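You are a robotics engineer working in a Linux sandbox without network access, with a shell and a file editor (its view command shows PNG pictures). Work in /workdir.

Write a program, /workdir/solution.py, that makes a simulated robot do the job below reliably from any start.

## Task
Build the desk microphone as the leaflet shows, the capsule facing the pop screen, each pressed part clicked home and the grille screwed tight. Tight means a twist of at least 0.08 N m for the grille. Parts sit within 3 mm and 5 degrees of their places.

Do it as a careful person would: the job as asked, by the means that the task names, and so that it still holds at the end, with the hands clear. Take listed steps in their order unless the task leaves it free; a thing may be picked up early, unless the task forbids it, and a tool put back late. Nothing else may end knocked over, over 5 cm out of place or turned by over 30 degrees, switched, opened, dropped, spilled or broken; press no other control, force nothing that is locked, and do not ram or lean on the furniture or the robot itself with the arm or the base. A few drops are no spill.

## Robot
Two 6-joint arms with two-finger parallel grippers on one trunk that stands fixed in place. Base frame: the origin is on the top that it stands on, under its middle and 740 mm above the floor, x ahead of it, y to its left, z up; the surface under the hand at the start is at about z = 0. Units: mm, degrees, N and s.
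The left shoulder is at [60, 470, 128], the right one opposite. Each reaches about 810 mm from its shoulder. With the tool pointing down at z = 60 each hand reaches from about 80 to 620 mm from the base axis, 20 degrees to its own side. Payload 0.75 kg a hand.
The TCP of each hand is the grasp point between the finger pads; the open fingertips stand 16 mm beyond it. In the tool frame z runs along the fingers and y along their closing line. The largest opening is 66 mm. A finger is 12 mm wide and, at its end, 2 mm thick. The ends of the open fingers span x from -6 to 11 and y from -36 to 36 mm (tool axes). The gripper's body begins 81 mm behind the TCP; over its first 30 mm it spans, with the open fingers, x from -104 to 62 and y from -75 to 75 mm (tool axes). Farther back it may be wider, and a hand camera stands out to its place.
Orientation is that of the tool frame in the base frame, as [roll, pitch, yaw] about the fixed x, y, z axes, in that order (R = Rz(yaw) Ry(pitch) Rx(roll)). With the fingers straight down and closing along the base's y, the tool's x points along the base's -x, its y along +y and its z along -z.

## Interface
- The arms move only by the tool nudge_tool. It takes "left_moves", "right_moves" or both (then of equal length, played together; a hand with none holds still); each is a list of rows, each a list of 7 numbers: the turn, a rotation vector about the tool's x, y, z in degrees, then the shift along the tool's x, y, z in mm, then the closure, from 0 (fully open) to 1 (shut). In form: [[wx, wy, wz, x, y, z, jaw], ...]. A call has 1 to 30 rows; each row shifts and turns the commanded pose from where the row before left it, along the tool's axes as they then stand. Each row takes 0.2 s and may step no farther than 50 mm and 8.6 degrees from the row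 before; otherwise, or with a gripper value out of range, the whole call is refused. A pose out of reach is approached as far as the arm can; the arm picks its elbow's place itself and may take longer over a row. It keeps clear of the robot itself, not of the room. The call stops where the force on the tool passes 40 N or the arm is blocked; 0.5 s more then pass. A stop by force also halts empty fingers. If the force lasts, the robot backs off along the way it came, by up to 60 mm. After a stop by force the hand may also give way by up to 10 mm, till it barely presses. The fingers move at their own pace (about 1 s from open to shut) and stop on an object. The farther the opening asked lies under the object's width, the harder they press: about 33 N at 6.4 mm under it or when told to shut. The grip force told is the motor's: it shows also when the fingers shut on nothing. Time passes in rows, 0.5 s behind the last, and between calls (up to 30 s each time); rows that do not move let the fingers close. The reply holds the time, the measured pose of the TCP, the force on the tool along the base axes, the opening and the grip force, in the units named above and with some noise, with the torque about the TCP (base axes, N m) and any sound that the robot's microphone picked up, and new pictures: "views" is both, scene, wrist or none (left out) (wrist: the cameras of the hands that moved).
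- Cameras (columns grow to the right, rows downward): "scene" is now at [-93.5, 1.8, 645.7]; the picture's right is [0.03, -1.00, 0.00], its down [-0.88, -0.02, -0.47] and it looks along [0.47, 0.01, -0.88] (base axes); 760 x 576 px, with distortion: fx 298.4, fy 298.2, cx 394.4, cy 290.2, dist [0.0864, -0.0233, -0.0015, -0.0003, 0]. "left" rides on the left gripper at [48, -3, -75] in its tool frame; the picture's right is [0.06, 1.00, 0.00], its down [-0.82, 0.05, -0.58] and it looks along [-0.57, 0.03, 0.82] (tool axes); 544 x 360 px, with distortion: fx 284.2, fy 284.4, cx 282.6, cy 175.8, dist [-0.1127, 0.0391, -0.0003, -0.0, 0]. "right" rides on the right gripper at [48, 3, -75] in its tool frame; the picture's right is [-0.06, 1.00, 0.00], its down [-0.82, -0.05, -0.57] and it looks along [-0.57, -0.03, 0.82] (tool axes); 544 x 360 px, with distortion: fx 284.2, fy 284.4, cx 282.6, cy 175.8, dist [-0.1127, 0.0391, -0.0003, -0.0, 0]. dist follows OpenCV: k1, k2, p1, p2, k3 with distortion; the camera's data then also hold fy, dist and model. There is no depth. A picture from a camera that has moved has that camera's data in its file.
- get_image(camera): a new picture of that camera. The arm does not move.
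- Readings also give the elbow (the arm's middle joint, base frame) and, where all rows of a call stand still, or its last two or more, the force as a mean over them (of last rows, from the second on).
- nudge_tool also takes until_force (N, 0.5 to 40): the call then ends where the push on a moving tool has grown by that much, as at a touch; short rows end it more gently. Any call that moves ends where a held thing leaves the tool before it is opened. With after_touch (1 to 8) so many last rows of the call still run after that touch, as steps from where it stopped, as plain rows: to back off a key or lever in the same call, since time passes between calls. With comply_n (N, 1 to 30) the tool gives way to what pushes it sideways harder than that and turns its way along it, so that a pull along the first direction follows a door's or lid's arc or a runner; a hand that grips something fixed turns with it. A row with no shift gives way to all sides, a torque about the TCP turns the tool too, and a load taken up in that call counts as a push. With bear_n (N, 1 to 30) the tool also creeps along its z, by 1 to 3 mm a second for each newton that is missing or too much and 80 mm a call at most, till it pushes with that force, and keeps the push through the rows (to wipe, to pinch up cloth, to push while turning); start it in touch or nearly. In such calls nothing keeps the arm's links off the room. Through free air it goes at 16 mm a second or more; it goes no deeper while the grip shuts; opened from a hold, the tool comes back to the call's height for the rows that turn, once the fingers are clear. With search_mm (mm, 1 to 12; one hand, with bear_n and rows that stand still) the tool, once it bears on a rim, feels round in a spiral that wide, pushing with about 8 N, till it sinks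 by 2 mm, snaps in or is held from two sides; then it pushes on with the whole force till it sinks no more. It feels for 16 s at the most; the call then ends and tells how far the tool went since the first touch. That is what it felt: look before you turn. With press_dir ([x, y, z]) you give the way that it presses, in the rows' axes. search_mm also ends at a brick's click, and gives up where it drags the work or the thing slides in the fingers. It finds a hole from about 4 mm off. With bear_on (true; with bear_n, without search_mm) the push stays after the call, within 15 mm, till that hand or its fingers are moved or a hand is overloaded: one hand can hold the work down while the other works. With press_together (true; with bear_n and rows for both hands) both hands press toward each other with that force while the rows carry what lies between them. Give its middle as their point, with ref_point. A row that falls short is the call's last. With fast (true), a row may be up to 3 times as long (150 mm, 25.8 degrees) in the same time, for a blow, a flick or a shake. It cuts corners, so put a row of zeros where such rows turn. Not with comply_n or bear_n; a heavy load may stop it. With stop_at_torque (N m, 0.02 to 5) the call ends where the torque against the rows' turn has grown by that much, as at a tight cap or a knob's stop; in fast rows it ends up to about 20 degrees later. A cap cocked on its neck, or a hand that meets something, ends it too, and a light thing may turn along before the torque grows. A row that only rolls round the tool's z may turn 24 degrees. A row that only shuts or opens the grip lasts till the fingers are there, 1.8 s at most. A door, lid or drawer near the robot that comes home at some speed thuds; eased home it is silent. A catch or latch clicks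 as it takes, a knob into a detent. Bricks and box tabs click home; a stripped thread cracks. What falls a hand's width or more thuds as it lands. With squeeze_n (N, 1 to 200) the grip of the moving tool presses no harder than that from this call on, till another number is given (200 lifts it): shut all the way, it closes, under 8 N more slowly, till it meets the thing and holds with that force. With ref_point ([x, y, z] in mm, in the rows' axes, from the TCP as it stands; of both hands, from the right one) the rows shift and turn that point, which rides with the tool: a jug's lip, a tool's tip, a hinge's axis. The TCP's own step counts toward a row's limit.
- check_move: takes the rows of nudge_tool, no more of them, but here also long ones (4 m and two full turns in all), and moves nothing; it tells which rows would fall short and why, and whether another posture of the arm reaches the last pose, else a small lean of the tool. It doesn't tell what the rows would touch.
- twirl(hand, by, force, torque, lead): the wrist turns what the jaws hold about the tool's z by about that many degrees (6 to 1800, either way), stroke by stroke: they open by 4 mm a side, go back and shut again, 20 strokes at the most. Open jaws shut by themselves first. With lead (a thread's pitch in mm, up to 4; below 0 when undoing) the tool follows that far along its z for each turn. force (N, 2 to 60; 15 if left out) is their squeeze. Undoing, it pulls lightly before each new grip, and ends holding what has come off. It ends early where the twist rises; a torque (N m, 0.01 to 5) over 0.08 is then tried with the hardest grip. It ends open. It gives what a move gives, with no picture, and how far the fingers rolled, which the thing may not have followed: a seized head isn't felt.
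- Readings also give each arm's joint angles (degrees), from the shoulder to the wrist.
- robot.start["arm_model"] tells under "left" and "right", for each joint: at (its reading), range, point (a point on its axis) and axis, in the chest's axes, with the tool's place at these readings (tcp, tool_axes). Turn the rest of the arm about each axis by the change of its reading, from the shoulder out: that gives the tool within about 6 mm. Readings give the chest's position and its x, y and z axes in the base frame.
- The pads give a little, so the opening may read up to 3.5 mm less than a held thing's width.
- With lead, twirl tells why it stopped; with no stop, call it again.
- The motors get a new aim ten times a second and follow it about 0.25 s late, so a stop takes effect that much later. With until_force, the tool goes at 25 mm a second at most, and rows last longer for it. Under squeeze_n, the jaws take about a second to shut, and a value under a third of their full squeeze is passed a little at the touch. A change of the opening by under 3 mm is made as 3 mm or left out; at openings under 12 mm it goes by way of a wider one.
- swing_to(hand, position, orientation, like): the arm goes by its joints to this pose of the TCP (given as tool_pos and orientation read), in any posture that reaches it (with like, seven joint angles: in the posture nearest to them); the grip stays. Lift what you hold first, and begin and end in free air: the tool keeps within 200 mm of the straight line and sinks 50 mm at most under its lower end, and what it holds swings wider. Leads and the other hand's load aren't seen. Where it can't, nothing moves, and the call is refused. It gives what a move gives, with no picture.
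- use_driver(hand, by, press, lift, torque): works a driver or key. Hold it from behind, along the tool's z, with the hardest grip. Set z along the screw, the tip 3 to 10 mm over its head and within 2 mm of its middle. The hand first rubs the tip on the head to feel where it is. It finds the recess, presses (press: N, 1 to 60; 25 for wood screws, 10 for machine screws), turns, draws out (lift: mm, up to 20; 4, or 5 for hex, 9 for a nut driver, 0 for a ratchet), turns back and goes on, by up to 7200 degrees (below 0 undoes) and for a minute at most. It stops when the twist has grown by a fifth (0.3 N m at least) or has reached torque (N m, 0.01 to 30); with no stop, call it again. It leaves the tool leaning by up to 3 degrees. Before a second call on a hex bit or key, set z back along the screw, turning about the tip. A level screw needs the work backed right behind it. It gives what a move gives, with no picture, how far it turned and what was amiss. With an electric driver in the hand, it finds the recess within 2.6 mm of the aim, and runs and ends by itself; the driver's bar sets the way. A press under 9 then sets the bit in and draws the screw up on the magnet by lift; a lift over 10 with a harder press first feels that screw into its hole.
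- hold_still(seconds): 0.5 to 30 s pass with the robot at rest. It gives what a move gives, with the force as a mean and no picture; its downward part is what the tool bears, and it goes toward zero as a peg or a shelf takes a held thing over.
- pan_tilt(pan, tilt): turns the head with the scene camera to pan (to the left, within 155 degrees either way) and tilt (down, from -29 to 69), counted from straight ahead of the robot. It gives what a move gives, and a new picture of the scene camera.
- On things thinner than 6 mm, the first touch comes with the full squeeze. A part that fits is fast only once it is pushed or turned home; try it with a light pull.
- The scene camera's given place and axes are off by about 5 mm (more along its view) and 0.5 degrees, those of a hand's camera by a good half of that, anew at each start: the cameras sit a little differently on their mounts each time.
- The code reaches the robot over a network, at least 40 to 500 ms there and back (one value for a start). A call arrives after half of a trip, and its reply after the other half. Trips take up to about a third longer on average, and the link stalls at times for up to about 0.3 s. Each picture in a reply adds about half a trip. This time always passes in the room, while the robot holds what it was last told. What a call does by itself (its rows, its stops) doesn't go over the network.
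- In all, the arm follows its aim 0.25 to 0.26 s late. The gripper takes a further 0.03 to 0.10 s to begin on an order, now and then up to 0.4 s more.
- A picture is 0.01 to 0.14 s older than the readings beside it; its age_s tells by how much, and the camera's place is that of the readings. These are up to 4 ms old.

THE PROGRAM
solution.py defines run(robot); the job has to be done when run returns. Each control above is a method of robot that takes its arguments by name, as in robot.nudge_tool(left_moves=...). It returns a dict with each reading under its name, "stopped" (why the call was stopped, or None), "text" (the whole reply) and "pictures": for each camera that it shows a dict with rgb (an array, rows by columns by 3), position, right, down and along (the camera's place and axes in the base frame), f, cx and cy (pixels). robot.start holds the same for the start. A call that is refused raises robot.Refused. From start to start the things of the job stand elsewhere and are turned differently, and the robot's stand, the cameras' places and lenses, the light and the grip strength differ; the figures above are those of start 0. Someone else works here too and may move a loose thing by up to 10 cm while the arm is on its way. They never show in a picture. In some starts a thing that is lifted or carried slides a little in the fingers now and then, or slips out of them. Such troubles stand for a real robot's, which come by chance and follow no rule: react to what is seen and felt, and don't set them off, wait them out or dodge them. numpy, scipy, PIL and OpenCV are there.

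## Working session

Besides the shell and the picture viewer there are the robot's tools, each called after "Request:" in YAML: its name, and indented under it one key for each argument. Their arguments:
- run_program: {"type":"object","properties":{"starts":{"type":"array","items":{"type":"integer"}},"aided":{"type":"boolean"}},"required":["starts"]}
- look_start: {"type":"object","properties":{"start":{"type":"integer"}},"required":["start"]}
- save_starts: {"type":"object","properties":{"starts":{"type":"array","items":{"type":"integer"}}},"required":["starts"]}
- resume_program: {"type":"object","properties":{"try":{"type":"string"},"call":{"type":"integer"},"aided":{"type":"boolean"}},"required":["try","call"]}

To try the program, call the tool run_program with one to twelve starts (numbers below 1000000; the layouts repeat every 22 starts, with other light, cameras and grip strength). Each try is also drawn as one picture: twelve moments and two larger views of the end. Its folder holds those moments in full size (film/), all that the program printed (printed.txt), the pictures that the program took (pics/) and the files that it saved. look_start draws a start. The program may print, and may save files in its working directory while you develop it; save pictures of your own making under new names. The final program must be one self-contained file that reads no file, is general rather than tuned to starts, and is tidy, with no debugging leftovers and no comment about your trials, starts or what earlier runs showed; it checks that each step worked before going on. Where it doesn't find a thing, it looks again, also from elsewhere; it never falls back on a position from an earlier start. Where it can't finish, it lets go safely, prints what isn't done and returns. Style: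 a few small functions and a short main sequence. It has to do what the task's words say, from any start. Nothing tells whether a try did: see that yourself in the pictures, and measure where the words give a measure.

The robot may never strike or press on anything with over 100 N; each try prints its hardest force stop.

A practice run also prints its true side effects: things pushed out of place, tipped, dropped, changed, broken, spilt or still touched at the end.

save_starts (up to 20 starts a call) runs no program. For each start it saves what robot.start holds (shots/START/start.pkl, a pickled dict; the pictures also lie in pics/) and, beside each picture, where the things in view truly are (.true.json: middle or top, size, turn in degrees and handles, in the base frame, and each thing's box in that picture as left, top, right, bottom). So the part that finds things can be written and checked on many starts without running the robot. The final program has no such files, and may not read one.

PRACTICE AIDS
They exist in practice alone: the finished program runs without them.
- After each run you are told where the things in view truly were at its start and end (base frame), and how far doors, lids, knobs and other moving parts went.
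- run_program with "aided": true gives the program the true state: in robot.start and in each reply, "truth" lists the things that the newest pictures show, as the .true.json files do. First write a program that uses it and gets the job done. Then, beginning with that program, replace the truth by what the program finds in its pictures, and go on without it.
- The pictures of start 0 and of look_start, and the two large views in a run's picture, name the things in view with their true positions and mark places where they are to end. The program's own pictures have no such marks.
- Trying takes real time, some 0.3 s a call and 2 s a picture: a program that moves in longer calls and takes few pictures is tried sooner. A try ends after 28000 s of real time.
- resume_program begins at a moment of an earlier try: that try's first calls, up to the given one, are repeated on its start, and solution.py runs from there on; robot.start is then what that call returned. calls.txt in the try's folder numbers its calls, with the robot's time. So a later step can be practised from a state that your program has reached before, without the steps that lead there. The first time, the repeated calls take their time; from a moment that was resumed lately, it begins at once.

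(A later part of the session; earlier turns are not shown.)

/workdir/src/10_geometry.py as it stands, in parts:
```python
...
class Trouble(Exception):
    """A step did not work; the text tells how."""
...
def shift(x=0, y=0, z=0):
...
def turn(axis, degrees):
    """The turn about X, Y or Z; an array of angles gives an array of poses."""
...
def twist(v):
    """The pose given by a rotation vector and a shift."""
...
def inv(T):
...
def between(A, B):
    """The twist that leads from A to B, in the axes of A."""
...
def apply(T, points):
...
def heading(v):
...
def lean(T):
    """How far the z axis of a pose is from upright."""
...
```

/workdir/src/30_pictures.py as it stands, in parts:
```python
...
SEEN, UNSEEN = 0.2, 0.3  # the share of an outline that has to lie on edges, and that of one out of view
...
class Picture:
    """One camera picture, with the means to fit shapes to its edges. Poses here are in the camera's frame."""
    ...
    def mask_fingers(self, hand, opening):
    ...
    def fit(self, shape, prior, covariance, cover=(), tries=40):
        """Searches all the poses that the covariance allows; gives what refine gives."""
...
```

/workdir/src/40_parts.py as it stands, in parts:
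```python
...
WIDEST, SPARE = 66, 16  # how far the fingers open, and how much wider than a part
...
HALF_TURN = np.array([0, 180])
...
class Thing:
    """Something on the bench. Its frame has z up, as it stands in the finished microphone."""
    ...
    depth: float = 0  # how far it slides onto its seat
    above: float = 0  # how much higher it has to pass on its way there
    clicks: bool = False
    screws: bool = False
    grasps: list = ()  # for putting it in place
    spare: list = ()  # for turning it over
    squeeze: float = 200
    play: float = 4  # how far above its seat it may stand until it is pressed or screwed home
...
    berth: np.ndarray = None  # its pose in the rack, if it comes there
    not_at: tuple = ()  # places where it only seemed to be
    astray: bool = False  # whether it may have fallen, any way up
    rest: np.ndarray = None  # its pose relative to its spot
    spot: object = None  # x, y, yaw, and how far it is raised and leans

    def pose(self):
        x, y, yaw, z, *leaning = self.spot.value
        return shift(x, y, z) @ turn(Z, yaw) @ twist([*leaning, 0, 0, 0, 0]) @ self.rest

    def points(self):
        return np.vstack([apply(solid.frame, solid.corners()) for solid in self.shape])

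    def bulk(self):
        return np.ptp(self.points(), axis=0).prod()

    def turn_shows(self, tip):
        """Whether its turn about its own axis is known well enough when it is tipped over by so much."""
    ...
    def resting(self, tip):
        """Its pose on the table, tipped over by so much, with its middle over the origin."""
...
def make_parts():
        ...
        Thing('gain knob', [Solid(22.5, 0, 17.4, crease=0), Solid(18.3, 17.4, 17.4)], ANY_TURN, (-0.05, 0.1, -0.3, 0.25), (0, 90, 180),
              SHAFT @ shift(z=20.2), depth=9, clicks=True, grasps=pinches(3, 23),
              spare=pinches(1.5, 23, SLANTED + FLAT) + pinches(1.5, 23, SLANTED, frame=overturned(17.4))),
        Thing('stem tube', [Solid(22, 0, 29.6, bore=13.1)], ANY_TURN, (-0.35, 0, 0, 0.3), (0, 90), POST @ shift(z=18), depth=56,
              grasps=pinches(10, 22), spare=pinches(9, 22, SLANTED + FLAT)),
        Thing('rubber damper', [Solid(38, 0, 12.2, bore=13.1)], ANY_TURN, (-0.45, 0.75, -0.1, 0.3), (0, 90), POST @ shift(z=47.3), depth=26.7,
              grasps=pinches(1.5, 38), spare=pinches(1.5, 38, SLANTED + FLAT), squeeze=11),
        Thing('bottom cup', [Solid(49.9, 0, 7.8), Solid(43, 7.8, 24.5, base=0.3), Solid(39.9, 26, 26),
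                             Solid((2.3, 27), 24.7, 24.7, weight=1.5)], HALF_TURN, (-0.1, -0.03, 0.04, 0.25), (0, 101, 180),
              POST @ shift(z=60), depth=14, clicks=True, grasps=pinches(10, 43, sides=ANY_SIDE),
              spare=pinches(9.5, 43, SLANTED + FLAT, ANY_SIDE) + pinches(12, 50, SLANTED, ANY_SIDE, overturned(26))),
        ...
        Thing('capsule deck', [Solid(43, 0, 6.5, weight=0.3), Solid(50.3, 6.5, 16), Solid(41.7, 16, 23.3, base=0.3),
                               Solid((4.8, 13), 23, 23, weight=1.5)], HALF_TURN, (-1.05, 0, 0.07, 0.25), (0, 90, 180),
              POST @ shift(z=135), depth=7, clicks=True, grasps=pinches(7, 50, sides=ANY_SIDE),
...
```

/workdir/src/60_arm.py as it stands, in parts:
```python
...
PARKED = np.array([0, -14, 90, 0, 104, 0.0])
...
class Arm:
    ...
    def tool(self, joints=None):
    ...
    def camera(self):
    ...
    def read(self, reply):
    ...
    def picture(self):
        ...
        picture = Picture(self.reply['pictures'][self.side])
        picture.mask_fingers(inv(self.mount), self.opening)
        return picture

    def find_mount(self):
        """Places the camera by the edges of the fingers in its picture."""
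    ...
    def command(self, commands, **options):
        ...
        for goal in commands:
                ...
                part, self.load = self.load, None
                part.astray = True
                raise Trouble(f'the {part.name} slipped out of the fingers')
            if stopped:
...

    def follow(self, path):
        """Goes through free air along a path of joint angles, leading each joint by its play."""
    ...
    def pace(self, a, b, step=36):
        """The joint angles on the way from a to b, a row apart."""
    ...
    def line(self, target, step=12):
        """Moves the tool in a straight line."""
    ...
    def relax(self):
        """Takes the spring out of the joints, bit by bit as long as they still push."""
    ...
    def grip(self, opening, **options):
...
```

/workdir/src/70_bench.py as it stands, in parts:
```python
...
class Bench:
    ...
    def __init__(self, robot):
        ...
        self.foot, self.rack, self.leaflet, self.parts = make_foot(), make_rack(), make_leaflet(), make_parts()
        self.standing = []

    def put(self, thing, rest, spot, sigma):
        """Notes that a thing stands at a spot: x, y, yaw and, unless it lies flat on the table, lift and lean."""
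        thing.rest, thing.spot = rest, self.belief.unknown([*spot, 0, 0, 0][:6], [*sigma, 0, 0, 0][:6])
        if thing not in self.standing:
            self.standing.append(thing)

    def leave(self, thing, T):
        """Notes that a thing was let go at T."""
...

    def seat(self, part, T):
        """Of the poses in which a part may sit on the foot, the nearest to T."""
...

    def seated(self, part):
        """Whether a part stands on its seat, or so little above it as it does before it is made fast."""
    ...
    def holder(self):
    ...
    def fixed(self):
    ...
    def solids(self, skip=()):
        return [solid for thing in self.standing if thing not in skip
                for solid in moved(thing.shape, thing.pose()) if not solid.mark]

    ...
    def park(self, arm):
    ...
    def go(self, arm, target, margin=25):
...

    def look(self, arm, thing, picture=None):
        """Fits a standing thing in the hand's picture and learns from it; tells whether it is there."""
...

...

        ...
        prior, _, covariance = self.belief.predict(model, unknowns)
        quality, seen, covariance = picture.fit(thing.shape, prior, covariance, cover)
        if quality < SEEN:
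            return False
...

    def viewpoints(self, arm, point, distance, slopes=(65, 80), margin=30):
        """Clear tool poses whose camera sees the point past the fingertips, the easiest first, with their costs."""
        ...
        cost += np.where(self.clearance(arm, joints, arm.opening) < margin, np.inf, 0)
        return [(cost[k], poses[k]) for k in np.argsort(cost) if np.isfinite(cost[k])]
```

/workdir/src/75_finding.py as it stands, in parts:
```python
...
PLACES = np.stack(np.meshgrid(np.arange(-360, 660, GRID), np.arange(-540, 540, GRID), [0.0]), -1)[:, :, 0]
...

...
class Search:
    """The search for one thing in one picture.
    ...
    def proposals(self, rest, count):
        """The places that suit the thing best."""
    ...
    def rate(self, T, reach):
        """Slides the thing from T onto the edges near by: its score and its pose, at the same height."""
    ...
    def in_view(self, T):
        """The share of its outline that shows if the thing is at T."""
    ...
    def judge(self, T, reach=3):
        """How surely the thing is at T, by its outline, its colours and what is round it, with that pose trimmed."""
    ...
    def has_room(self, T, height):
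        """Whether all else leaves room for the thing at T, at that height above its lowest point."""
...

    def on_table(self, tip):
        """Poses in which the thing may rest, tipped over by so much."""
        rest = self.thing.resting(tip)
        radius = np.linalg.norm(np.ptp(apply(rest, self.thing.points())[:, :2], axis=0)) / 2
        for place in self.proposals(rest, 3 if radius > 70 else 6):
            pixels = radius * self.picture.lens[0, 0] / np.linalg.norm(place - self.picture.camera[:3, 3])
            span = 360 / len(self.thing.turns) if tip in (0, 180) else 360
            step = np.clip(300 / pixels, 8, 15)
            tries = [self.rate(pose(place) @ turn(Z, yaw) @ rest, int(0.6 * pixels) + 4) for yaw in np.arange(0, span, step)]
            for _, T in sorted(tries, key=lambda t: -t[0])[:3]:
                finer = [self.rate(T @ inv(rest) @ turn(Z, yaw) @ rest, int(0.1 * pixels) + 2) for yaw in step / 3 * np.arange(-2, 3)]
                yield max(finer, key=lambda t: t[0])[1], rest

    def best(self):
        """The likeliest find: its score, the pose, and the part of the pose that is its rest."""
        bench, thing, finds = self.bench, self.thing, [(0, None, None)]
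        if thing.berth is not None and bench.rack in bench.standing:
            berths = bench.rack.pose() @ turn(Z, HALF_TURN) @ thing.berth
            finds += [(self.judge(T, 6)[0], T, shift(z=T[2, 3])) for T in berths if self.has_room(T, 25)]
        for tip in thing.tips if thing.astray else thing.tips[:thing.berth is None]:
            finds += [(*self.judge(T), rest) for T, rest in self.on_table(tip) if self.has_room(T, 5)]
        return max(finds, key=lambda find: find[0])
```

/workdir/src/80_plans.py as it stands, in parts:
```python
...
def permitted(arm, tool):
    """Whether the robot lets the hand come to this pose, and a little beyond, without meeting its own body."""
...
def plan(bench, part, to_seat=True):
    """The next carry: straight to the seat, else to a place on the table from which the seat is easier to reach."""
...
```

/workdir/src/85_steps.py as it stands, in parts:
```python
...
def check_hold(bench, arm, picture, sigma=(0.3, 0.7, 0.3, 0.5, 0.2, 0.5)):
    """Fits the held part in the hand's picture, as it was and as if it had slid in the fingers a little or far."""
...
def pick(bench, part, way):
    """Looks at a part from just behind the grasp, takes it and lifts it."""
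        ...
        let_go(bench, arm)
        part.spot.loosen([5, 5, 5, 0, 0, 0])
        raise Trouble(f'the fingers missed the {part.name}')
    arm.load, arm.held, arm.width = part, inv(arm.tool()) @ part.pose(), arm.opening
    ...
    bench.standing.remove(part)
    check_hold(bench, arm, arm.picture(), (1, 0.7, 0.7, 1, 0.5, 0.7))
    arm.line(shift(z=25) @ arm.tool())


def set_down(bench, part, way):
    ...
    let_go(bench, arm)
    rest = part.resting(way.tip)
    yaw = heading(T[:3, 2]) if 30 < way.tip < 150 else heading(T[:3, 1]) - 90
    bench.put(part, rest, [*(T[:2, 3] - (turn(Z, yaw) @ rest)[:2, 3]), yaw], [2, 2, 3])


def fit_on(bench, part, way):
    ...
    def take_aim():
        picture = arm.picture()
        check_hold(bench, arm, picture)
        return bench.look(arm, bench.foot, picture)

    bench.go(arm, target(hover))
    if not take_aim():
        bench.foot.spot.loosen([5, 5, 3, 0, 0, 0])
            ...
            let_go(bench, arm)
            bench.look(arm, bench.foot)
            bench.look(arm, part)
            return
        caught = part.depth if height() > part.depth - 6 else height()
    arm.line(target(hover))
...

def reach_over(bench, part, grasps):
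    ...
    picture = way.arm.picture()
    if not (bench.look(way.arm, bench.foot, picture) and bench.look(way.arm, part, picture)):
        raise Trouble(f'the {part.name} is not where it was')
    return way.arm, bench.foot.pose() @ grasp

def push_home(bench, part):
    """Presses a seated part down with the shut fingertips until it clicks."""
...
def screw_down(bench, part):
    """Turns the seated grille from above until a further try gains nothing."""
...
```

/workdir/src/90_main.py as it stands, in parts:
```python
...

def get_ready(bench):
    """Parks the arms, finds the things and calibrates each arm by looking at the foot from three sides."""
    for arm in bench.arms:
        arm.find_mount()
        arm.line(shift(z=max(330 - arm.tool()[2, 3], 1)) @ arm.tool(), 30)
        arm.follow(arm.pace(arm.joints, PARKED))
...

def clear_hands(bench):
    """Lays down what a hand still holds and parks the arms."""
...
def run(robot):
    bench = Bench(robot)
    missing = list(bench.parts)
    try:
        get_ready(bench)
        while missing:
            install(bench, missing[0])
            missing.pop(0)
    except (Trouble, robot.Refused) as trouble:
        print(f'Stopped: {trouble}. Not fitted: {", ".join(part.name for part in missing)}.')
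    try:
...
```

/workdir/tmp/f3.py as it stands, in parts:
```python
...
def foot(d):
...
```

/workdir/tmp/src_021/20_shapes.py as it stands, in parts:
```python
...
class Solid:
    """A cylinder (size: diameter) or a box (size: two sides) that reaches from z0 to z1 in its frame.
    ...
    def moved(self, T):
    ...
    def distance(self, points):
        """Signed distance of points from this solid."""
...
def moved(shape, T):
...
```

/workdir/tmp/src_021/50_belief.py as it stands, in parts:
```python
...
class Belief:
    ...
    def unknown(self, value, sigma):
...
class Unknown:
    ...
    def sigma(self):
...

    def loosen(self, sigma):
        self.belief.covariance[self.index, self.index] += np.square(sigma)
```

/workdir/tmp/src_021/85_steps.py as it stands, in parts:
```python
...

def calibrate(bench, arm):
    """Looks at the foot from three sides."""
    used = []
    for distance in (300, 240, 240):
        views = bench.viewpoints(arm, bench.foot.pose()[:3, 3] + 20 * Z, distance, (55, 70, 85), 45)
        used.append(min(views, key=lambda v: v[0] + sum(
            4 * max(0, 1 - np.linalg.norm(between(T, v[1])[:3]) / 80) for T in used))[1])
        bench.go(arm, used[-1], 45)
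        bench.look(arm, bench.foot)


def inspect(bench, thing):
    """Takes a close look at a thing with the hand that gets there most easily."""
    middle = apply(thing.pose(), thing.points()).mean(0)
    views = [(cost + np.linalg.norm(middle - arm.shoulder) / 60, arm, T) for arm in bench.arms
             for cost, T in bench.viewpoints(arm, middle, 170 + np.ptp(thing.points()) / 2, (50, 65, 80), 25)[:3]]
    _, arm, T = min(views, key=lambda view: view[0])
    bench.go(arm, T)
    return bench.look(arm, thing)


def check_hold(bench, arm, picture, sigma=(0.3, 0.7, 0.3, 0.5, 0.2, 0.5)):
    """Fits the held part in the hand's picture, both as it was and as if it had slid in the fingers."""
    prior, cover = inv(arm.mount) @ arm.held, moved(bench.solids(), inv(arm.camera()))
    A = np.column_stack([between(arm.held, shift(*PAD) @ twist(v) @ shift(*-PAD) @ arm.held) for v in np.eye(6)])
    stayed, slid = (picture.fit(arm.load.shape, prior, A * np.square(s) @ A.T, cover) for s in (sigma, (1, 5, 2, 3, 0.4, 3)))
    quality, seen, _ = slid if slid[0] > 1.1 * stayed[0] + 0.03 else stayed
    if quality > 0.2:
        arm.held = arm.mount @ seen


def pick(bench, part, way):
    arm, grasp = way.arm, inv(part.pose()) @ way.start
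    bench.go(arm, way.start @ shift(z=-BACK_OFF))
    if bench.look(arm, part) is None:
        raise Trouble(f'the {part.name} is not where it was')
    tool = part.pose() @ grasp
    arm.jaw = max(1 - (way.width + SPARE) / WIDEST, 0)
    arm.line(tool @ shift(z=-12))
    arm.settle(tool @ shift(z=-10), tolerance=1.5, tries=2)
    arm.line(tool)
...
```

```bash
cd /workdir; python3 - <<'E'
def edit(p,*pairs):
    s=open(p).read()
    for a,b in pairs:
        assert a in s,(p,a)
        s=s.replace(a,b)
    open(p,'w').write(s)
edit('src/40_parts.py',
 ("Solid((2.3, 27), 24.7, 24.7, weight=1.5)","Solid((2.3, 27), 24.7, 24.7, weight=2.5)"),
 ("Solid((4.8, 13), 23, 23, weight=1.5)","Solid((4.8, 13), 23, 23, weight=5)"),
 ("""    not_at: tuple = ()  # places where it only seemed to be
    astray: bool = False  # whether it may have fallen, any way up
""",""),
 ("""    home: bool = False  # whether it was heard to click or felt to be tight
    berth: np.ndarray = None  # its pose in the rack, if it comes there
""","""    berth: np.ndarray = None  # its pose in the rack, if it comes there

    # what is found out about it
    home: bool = False  # whether it was heard to click or felt to be tight
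    fitted: tuple = ()  # the solids of the parts that it bears
    laid: tuple = ()  # the tip in which it was laid down
    astray: bool = False  # whether it may have fallen, any way up
    not_at: tuple = ()  # places where it only seemed to be
    score: float = 0  # how well it showed from the head
"""),
 ("    def points(self):","""    def solids(self):
        return [*self.shape, *self.fitted]

    def points(self):"""),
 ("""    def bulk(self):
        return np.ptp(self.points(), axis=0).prod()
""","""    def plainness(self):
        \"\"\"A key to sort by: colourful things are easier to find than grey ones, and large ones than small ones.\"\"\"
        return np.abs(self.tint[:3]).sum() < 0.4, -np.ptp(self.points(), axis=0).prod()
"""))
edit('src/50_belief.py',
 ("""    def loosen(self, sigma):""","""    def reset(self, value, sigma):
        self.belief.mean[self.index] = value
        self.belief.covariance[self.index] = self.belief.covariance[:, self.index] = 0
        self.loosen(sigma)

    def loosen(self, sigma):"""))
edit('src/60_arm.py',
 ("""        picture.mask_fingers(""","""        picture.camera = self.camera()
        picture.mask_fingers("""))
edit('src/70_bench.py',
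 ("""        self.standing = []
""","""        self.loose = [self.foot, self.leaflet, self.rack, *sorted(self.parts, key=Thing.plainness)]
        self.standing = []  # the things whose places are known
        for thing in self.loose:
            thing.spot = self.belief.unknown(np.zeros(6), np.zeros(6))
"""),
 ("""        thing.rest, thing.spot = rest, self.belief.unknown([*spot, 0, 0, 0][:6], [*sigma, 0, 0, 0][:6])
""","""        thing.rest = rest
        thing.spot.reset([*spot, 0, 0, 0][:6], [*sigma, 0, 0, 0][:6])
"""),
 ("    def leave(self, thing, T):","""    def place(self, thing, T, rest, sigma):
        \"\"\"Notes that a thing was found at T, resting in that way.\"\"\"
        spot = T @ inv(rest)
        free_turn = len(thing.turns) > 2 and abs(rest[2, 2]) > 0.9
        self.put(thing, rest, [*spot[:2, 3], heading(spot[:, 0]), spot[2, 3]], [sigma, sigma, 0 if free_turn else 4])

    def lose(self, part):
        \"\"\"Notes that a part is not where it was thought to be, and may lie any way up.\"\"\"
        part.astray = True
        if part in self.standing:
            self.standing.remove(part)

    def leave(self, thing, T):"""),
 ("moved(thing.shape, thing.pose()) if not","moved(thing.solids(), thing.pose()) if not"),
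 ("def look(self, arm, thing, picture=None):","def look(self, arm, thing, picture=None, needed=SEEN):"),
 ("picture.fit(thing.shape, prior, covariance, cover)\n        if quality < SEEN:","picture.fit(thing.solids(), prior, covariance, cover)\n        if quality < needed:"),
 ("def viewpoints(self, arm, point, distance, slopes=(65, 80), margin=30):","def viewpoints(self, arm, point, distance, slopes, margin, skip=()):"),
 ("""        return [(cost[k], poses[k])""","""        sights = np.linspace((poses @ arm.mount)[:, :3, 3], point, 25)
        for solid in self.fixed() + self.solids(skip):
            cost += 3 * (solid.distance(sights).min(0) < 12)
        return [(cost[k], poses[k])"""))
p='src/75_finding.py'; s=open(p).read()
s=s.replace("LIKELY, SURE = 0.2, 0.45  # the scores from which a find is worth a closer look, and ends the search","""LIKELY, SURE = 0.2, 0.3  # the scores from which a find is worth a closer look, and is taken without one
HEAD_VIEWS = (0, 69), (0, 45), (50, 65), (-50, 65), (150, 65)""")
a=s.index("    def on_table(self")
s=s[:a]+'''    def on_table(self, tip):
        """Poses in which the thing may rest, tipped over by so much."""
        rest = self.thing.resting(tip)
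        radius = np.linalg.norm(np.ptp(apply(rest, self.thing.points())[:, :2], axis=0)) / 2
        for place in self.proposals(rest, 3 if radius > 70 else 6):
            pixels = radius * self.picture.lens[0, 0] / np.linalg.norm(place - self.picture.camera[:3, 3])
            step = np.clip(300 / pixels, 8, 15)
            tries = [self.rate(T, int(0.6 * pixels) + 4) for T in self.turned(pose(place) @ rest, rest, step)]
            for _, T in sorted(tries, key=lambda t: -t[0])[:3]:
                finer = T @ inv(rest) @ turn(Z, step / 3 * np.arange(-2, 3)) @ rest
                yield max((self.rate(F, int(0.1 * pixels) + 2) for F in finer), key=lambda t: t[0])[1], rest

    def turned(self, T, rest, step):
        """All the different poses that come of turning the thing on the spot."""
        span = 360 / len(self.thing.turns) if abs(rest[2, 2]) > 0.9 else 360
        return T @ inv(rest) @ turn(Z, np.arange(0, span, step)) @ rest

    def best(self):
        """The likeliest find: its score, its pose, and the part of the pose that is its rest."""
        bench, thing, upright = self.bench, self.thing, []
        if thing.berth is not None and bench.rack in bench.standing:
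            upright += [T for T in bench.rack.pose() @ turn(Z, HALF_TURN) @ thing.berth if self.has_room(T, 25)]
        if thing.astray:
            upright += [bench.foot.pose() @ thing.seat @ shift(z=z) for z in (1, thing.depth)]
        finds = [(0, None, None)] + [(self.judge(T, 5)[0], T, shift(z=T[2, 3])) for T in upright]
        for tip in thing.tips if thing.astray else thing.laid or thing.tips[:thing.berth is None]:
            finds += [(*self.judge(T), rest) for T, rest in self.on_table(tip) if self.has_room(T, 5)]
        return max(finds, key=lambda find: find[0] * (0.8 if find[0] and lean(find[1]) > 150 else 1))

    def best_turn(self, T, rest):
        """In a close picture: of all the turns on the spot, the pose whose outline fits best."""
        A = np.column_stack([between(rest, twist(v) @ rest) for v in np.eye(6)])
        covariance = A * np.square([0.3, 0.3, 5, 5, 5, 0.5]) @ A.T
        fits = [self.picture.fit(self.thing.shape, self.view @ turned, covariance, self.cover, 6)
                for turned in self.turned(T, rest, 15)]
        return self.picture.camera @ max(fits, key=lambda fit: fit[0])[1]


def notice(bench, picture, thing, needed):
    """Searches a picture for a thing and notes where it is; tells whether it was found."""
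    score, T, rest = Search(bench, picture, thing).best()
    if score > needed:
        bench.place(thing, T, rest, 6)
        thing.score = score
    return score > needed


def still_there(bench, picture, thing):
    """Whether a picture from the head leaves no doubt that a thing is where it was."""
    if thing not in bench.standing:
        return False
    search = Search(bench, picture, thing)
    if search.in_view(thing.pose()) < 0.5 or (thing in bench.parts and bench.seated(thing)):
        return True
    before, thing.score = thing.score, search.judge(thing.pose(), 5)[0]
    return thing.score > max(0.7 * before, 0.15)


def head_picture(bench, pan, tilt):
    """A picture from the head, whose camera is set right by the foot once the hands have measured that."""
    picture = Picture(bench.robot.pan_tilt(pan=pan, tilt=tilt)['pictures']['scene'])
    if bench.foot in bench.standing and bench.foot.spot.sigma[0] < 4:
        score, T = Search(bench, picture, bench.foot).judge(bench.foot.pose(), 9)
        if score > max(0.8 * bench.foot.score, SURE):
            picture.camera[:3, 3] += (bench.foot.pose() - T)[:3, 3]
    return picture


def survey(bench):
    """Parks the arms and turns the head until every loose thing is either where it was or found anew."""
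    for arm in bench.arms:
        bench.park(arm)
    missing = [thing for thing in bench.loose if all(arm.load is not thing for arm in bench.arms)]
    for view in HEAD_VIEWS:
        picture = head_picture(bench, *view)
        if view == HEAD_VIEWS[0]:
            missing = [thing for thing in missing if not still_there(bench, picture, thing)]
        for needed in (0.5, 0.4, SURE, LIKELY):
            missing = [thing for thing in missing
                       if not notice(bench, picture, thing, needed if thing in bench.parts else SURE)]
        if not missing:
            break
    bench.standing = [thing for thing in bench.standing if thing not in missing or thing not in bench.parts]


def approach(bench, point, distance, skip=()):
    """Brings the camera of the hand that gets there most easily to look at a point; gives that arm."""
    views = [(cost + np.linalg.norm(point - arm.shoulder) / 60, arm, T) for arm in bench.arms
             for cost, T in bench.viewpoints(arm, point, distance, (50, 65, 80), 25, skip)[:3]]
    for _, arm, T in sorted(views, key=lambda view: view[0]):
        if permitted(arm, T):
            bench.go(arm, T)
            return arm
    return None


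def sweep(bench, parts):
    """Looks all over the table with the hands' cameras for those of the parts that the head does not see."""
    for x, y in itertools.product((320, 60), (-330, -110, 110, 330)):
        missing = [part for part in parts if part not in bench.standing]
        arm = missing and approach(bench, np.array([x, y, 0.0]), 320)
        if arm:
            picture = arm.picture()
            for part in missing:
                notice(bench, picture, part, SURE)
                part.score = 0


def inspect(bench, thing):
    """Takes a close look at a thing; tells whether it is there, or near by."""
    middle = apply(thing.pose(), thing.points()).mean(0)
    arm = approach(bench, middle, 170 + np.ptp(thing.points()) / 2, [thing])
    if arm is None:
        return False
    picture = arm.picture()
    if thing in bench.parts:
        search = Search(bench, picture, thing)
        score, T, rest = search.best()
        if score < LIKELY:
            return False
        bench.place(thing, search.best_turn(T, rest), rest, 3)
    return bench.look(arm, thing, picture)


def locate(bench, part):
    """Makes sure of where everything is, and of the foot and the part exactly."""
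    survey(bench)
    if bench.foot.spot.sigma[0] > 4 and not inspect(bench, bench.foot):
        raise Trouble('the foot is not where it seemed to be')
    if bench.holder() or bench.seated(part):
        return
    sweep(bench, [part])
    if part not in bench.standing:
        bench.lose(part)
        raise Trouble(f'the {part.name} is nowhere to be seen')
    seemed = apply(part.pose(), part.points()).mean(0)[:2]
    if not inspect(bench, part):
        part.not_at += (seemed,)
        bench.standing.remove(part)
        raise Trouble(f'the {part.name} is not where it seemed to be')


'''
open(p,'w').write(s)
edit('src/85_steps.py',
 ("check_hold(bench, arm, arm.picture(), (1, 0.7, 0.7, 1, 0.5, 0.7))","part.astray, part.not_at = False, ()\n    check_hold(bench, arm, arm.picture(), (1, 0.7, 2.5, 1, 0.5, 0.7))"),
 ("        part.spot.loosen([5, 5, 5, 0, 0, 0])\n","        part.astray = True\n"),
 ("    rest = part.resting(way.tip)\n","    rest, part.laid, part.score = part.resting(way.tip), (way.tip,), 0\n"),
 ("""    if not (bench.look(way.arm, bench.foot, picture) and bench.look(way.arm, part, picture)):
""","""    if not (bench.look(way.arm, bench.foot, picture) and bench.look(way.arm, part, picture)):
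        bench.lose(part)
"""),
 ("""            bench.look(arm, bench.foot)
            bench.look(arm, part)
            return
""","""            picture = arm.picture()
            bench.look(arm, bench.foot, picture)
            if not bench.look(arm, part, picture) and not part.home:
                bench.lose(part)
            return
"""))
p='src/90_main.py'; s=open(p).read()
a=s.index("def get_ready"); b=s.index("def clear_hands")
s=s[:a]+'''def calibrate(bench, arm):
    """Learns the errors of an arm's readings by looking at the foot from three sides."""
    used, seen = [], 0
    while seen < 3:
        views = bench.viewpoints(arm, bench.foot.pose()[:3, 3] + 20 * Z, 240 if seen else 300, (55, 70, 85), 45, [bench.foot])
        if len(used) > 7 or not views:
            raise Trouble(f'the {arm.side} hand does not see the foot')
        used.append(min(views, key=lambda view: view[0] + sum(
            4 * max(0, 1 - np.linalg.norm(between(T, view[1])[:3]) / 80) for T in used))[1])
        bench.go(arm, used[-1], 45)
        if bench.look(arm, bench.foot, needed=0.36):
            seen += 1
        else:
            survey(bench)


def get_ready(bench):
    """Parks the arms, calibrates them and finds all the things."""
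    for arm in bench.arms:
        arm.find_mount()
        arm.line(shift(z=max(330 - arm.tool()[2, 3], 1)) @ arm.tool(), 30)
        arm.follow(arm.pace(arm.joints, PARKED))
    survey(bench)
    if bench.foot not in bench.standing:
        raise Trouble('the foot is nowhere to be seen')
    for arm in bench.arms:
        calibrate(bench, arm)
    bench.standing = [bench.foot]
    survey(bench)
    sweep(bench, bench.parts)


def advance(bench, part):
    """Takes a part one carry further; tells whether it is now fast on its seat."""
    locate(bench, part)
    if not (part.home or bench.seated(part)):
        way = plan(bench, part)
        if not way.arm.load:
            pick(bench, part, way)
        (fit_on if way.tip is None else set_down)(bench, part, way)
    if bench.seated(part) and not part.home:
        if part.clicks:
            push_home(bench, part)
        if part.screws:
            screw_down(bench, part)
        return True
    return part.home


def install(bench, part):
    """Fits one part to the microphone; after a trouble it looks afresh and goes on from there."""
    for _ in range(9):
        try:
            if advance(bench, part):
                return bench.join(part)
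        except Trouble as trouble:
            print(f'Trying again: {trouble}.')
            for arm in bench.arms:
                if arm.jaw and not arm.load:
                    arm.relax()
                    arm.grip(WIDEST)
    raise Trouble(f'the {part.name} could not be fitted')


'''+s[b:]
s=s.replace("""    missing = list(bench.parts)
    try:
        get_ready(bench)
        while missing:
            install(bench, missing[0])
            missing.pop(0)
""","""    try:
        get_ready(bench)
        for part in bench.parts:
            install(bench, part)
""").replace("""        print(f'Stopped: {trouble}. Not fitted: {", ".join(part.name for part in missing)}.')""","""        print(f'Stopped: {trouble}. Not fitted:', ', '.join(part.name for part in bench.parts if part in bench.loose))""")
open(p,'w').write(s)
edit('src/70_bench.py',("    def seat(self, part, T):","""    def join(self, part):
        \"\"\"Notes that a part is now one with the foot.\"\"\"
        self.loose.remove(part)
        self.standing.remove(part)
        self.foot.fitted += tuple(moved(part.shape, part.seat))

    def seat(self, part, T):"""))
E
cat src/85_steps.py | sed -n 28,50p
```

```text
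def pick(bench, part, way):
    """Looks at a part from just behind the grasp, takes it and lifts it."""
    arm, grasp = way.arm, inv(part.pose()) @ way.start
    bench.go(arm, way.start @ shift(z=-BACK_OFF))
    if not bench.look(arm, part):
        raise Trouble(f'the {part.name} is not where it was')
    tool = part.pose() @ grasp
    arm.jaw = 1 - way.grasp.opening / WIDEST
    arm.line(tool @ shift(z=-18))
    arm.settle(tool, tolerance=0.9, away=-tool[:3, 2])
    arm.relax()
    arm.grip(0, squeeze_n=part.squeeze)
    if not max(way.grasp.width - 5, 2) < arm.opening < way.grasp.width + 2.5:
        arm.grip(max(way.grasp.opening - SPARE, arm.opening))
        let_go(bench, arm)
        part.astray = True
        raise Trouble(f'the fingers missed the {part.name}')
    arm.load, arm.held, arm.width = part, inv(arm.tool()) @ part.pose(), arm.opening
    arm.held = shift(y=-(arm.held @ grasp @ shift(*PAD))[1, 3]) @ arm.held
    bench.standing.remove(part)
    part.astray, part.not_at = False, ()
    check_hold(bench, arm, arm.picture(), (1, 0.7, 2.5, 1, 0.5, 0.7))
    arm.line(shift(z=25) @ arm.tool())
```

```bash
cd /workdir; ls; wc -l src/* dev/*; cat dev/build.sh
```

```text
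__pycache__
dev
pics
runs
shots
solution.py
src
start0
tmp
     79 src/10_geometry.py
    128 src/20_shapes.py
    179 src/30_pictures.py
    156 src/40_parts.py
     57 src/50_belief.py
    218 src/60_arm.py
    175 src/70_bench.py
    237 src/75_finding.py
    117 src/80_plans.py
    159 src/85_steps.py
     87 src/90_main.py
      0 dev/__pycache__
     19 dev/bias.py
      5 dev/build.sh
     28 dev/dims.py
     16 dev/draw.py
      6 dev/fits.py
    110 dev/harness.py
     29 dev/kin.py
    134 dev/layouts.pkl
     47 dev/lib0.py
     48 dev/load.py
     24 dev/mock.py
     13 dev/plot.py
     15 dev/presses.py
     26 dev/t1.py
     19 dev/t2.py
     34 dev/t3.py
     29 dev/t4.py
     10 dev/util.py
    258 dev/vis.py
   2462 total
#!/bin/bash
# build.sh [test file]: solution.py = sources + harness + test
cd /workdir; cat src/*.py > solution.py
if [ -n "$1" ]; then cat dev/harness.py "$1" >> solution.py; fi
python3 -m py_compile solution.py && wc -l solution.pywc: dev/__pycache__: Is a directory
```

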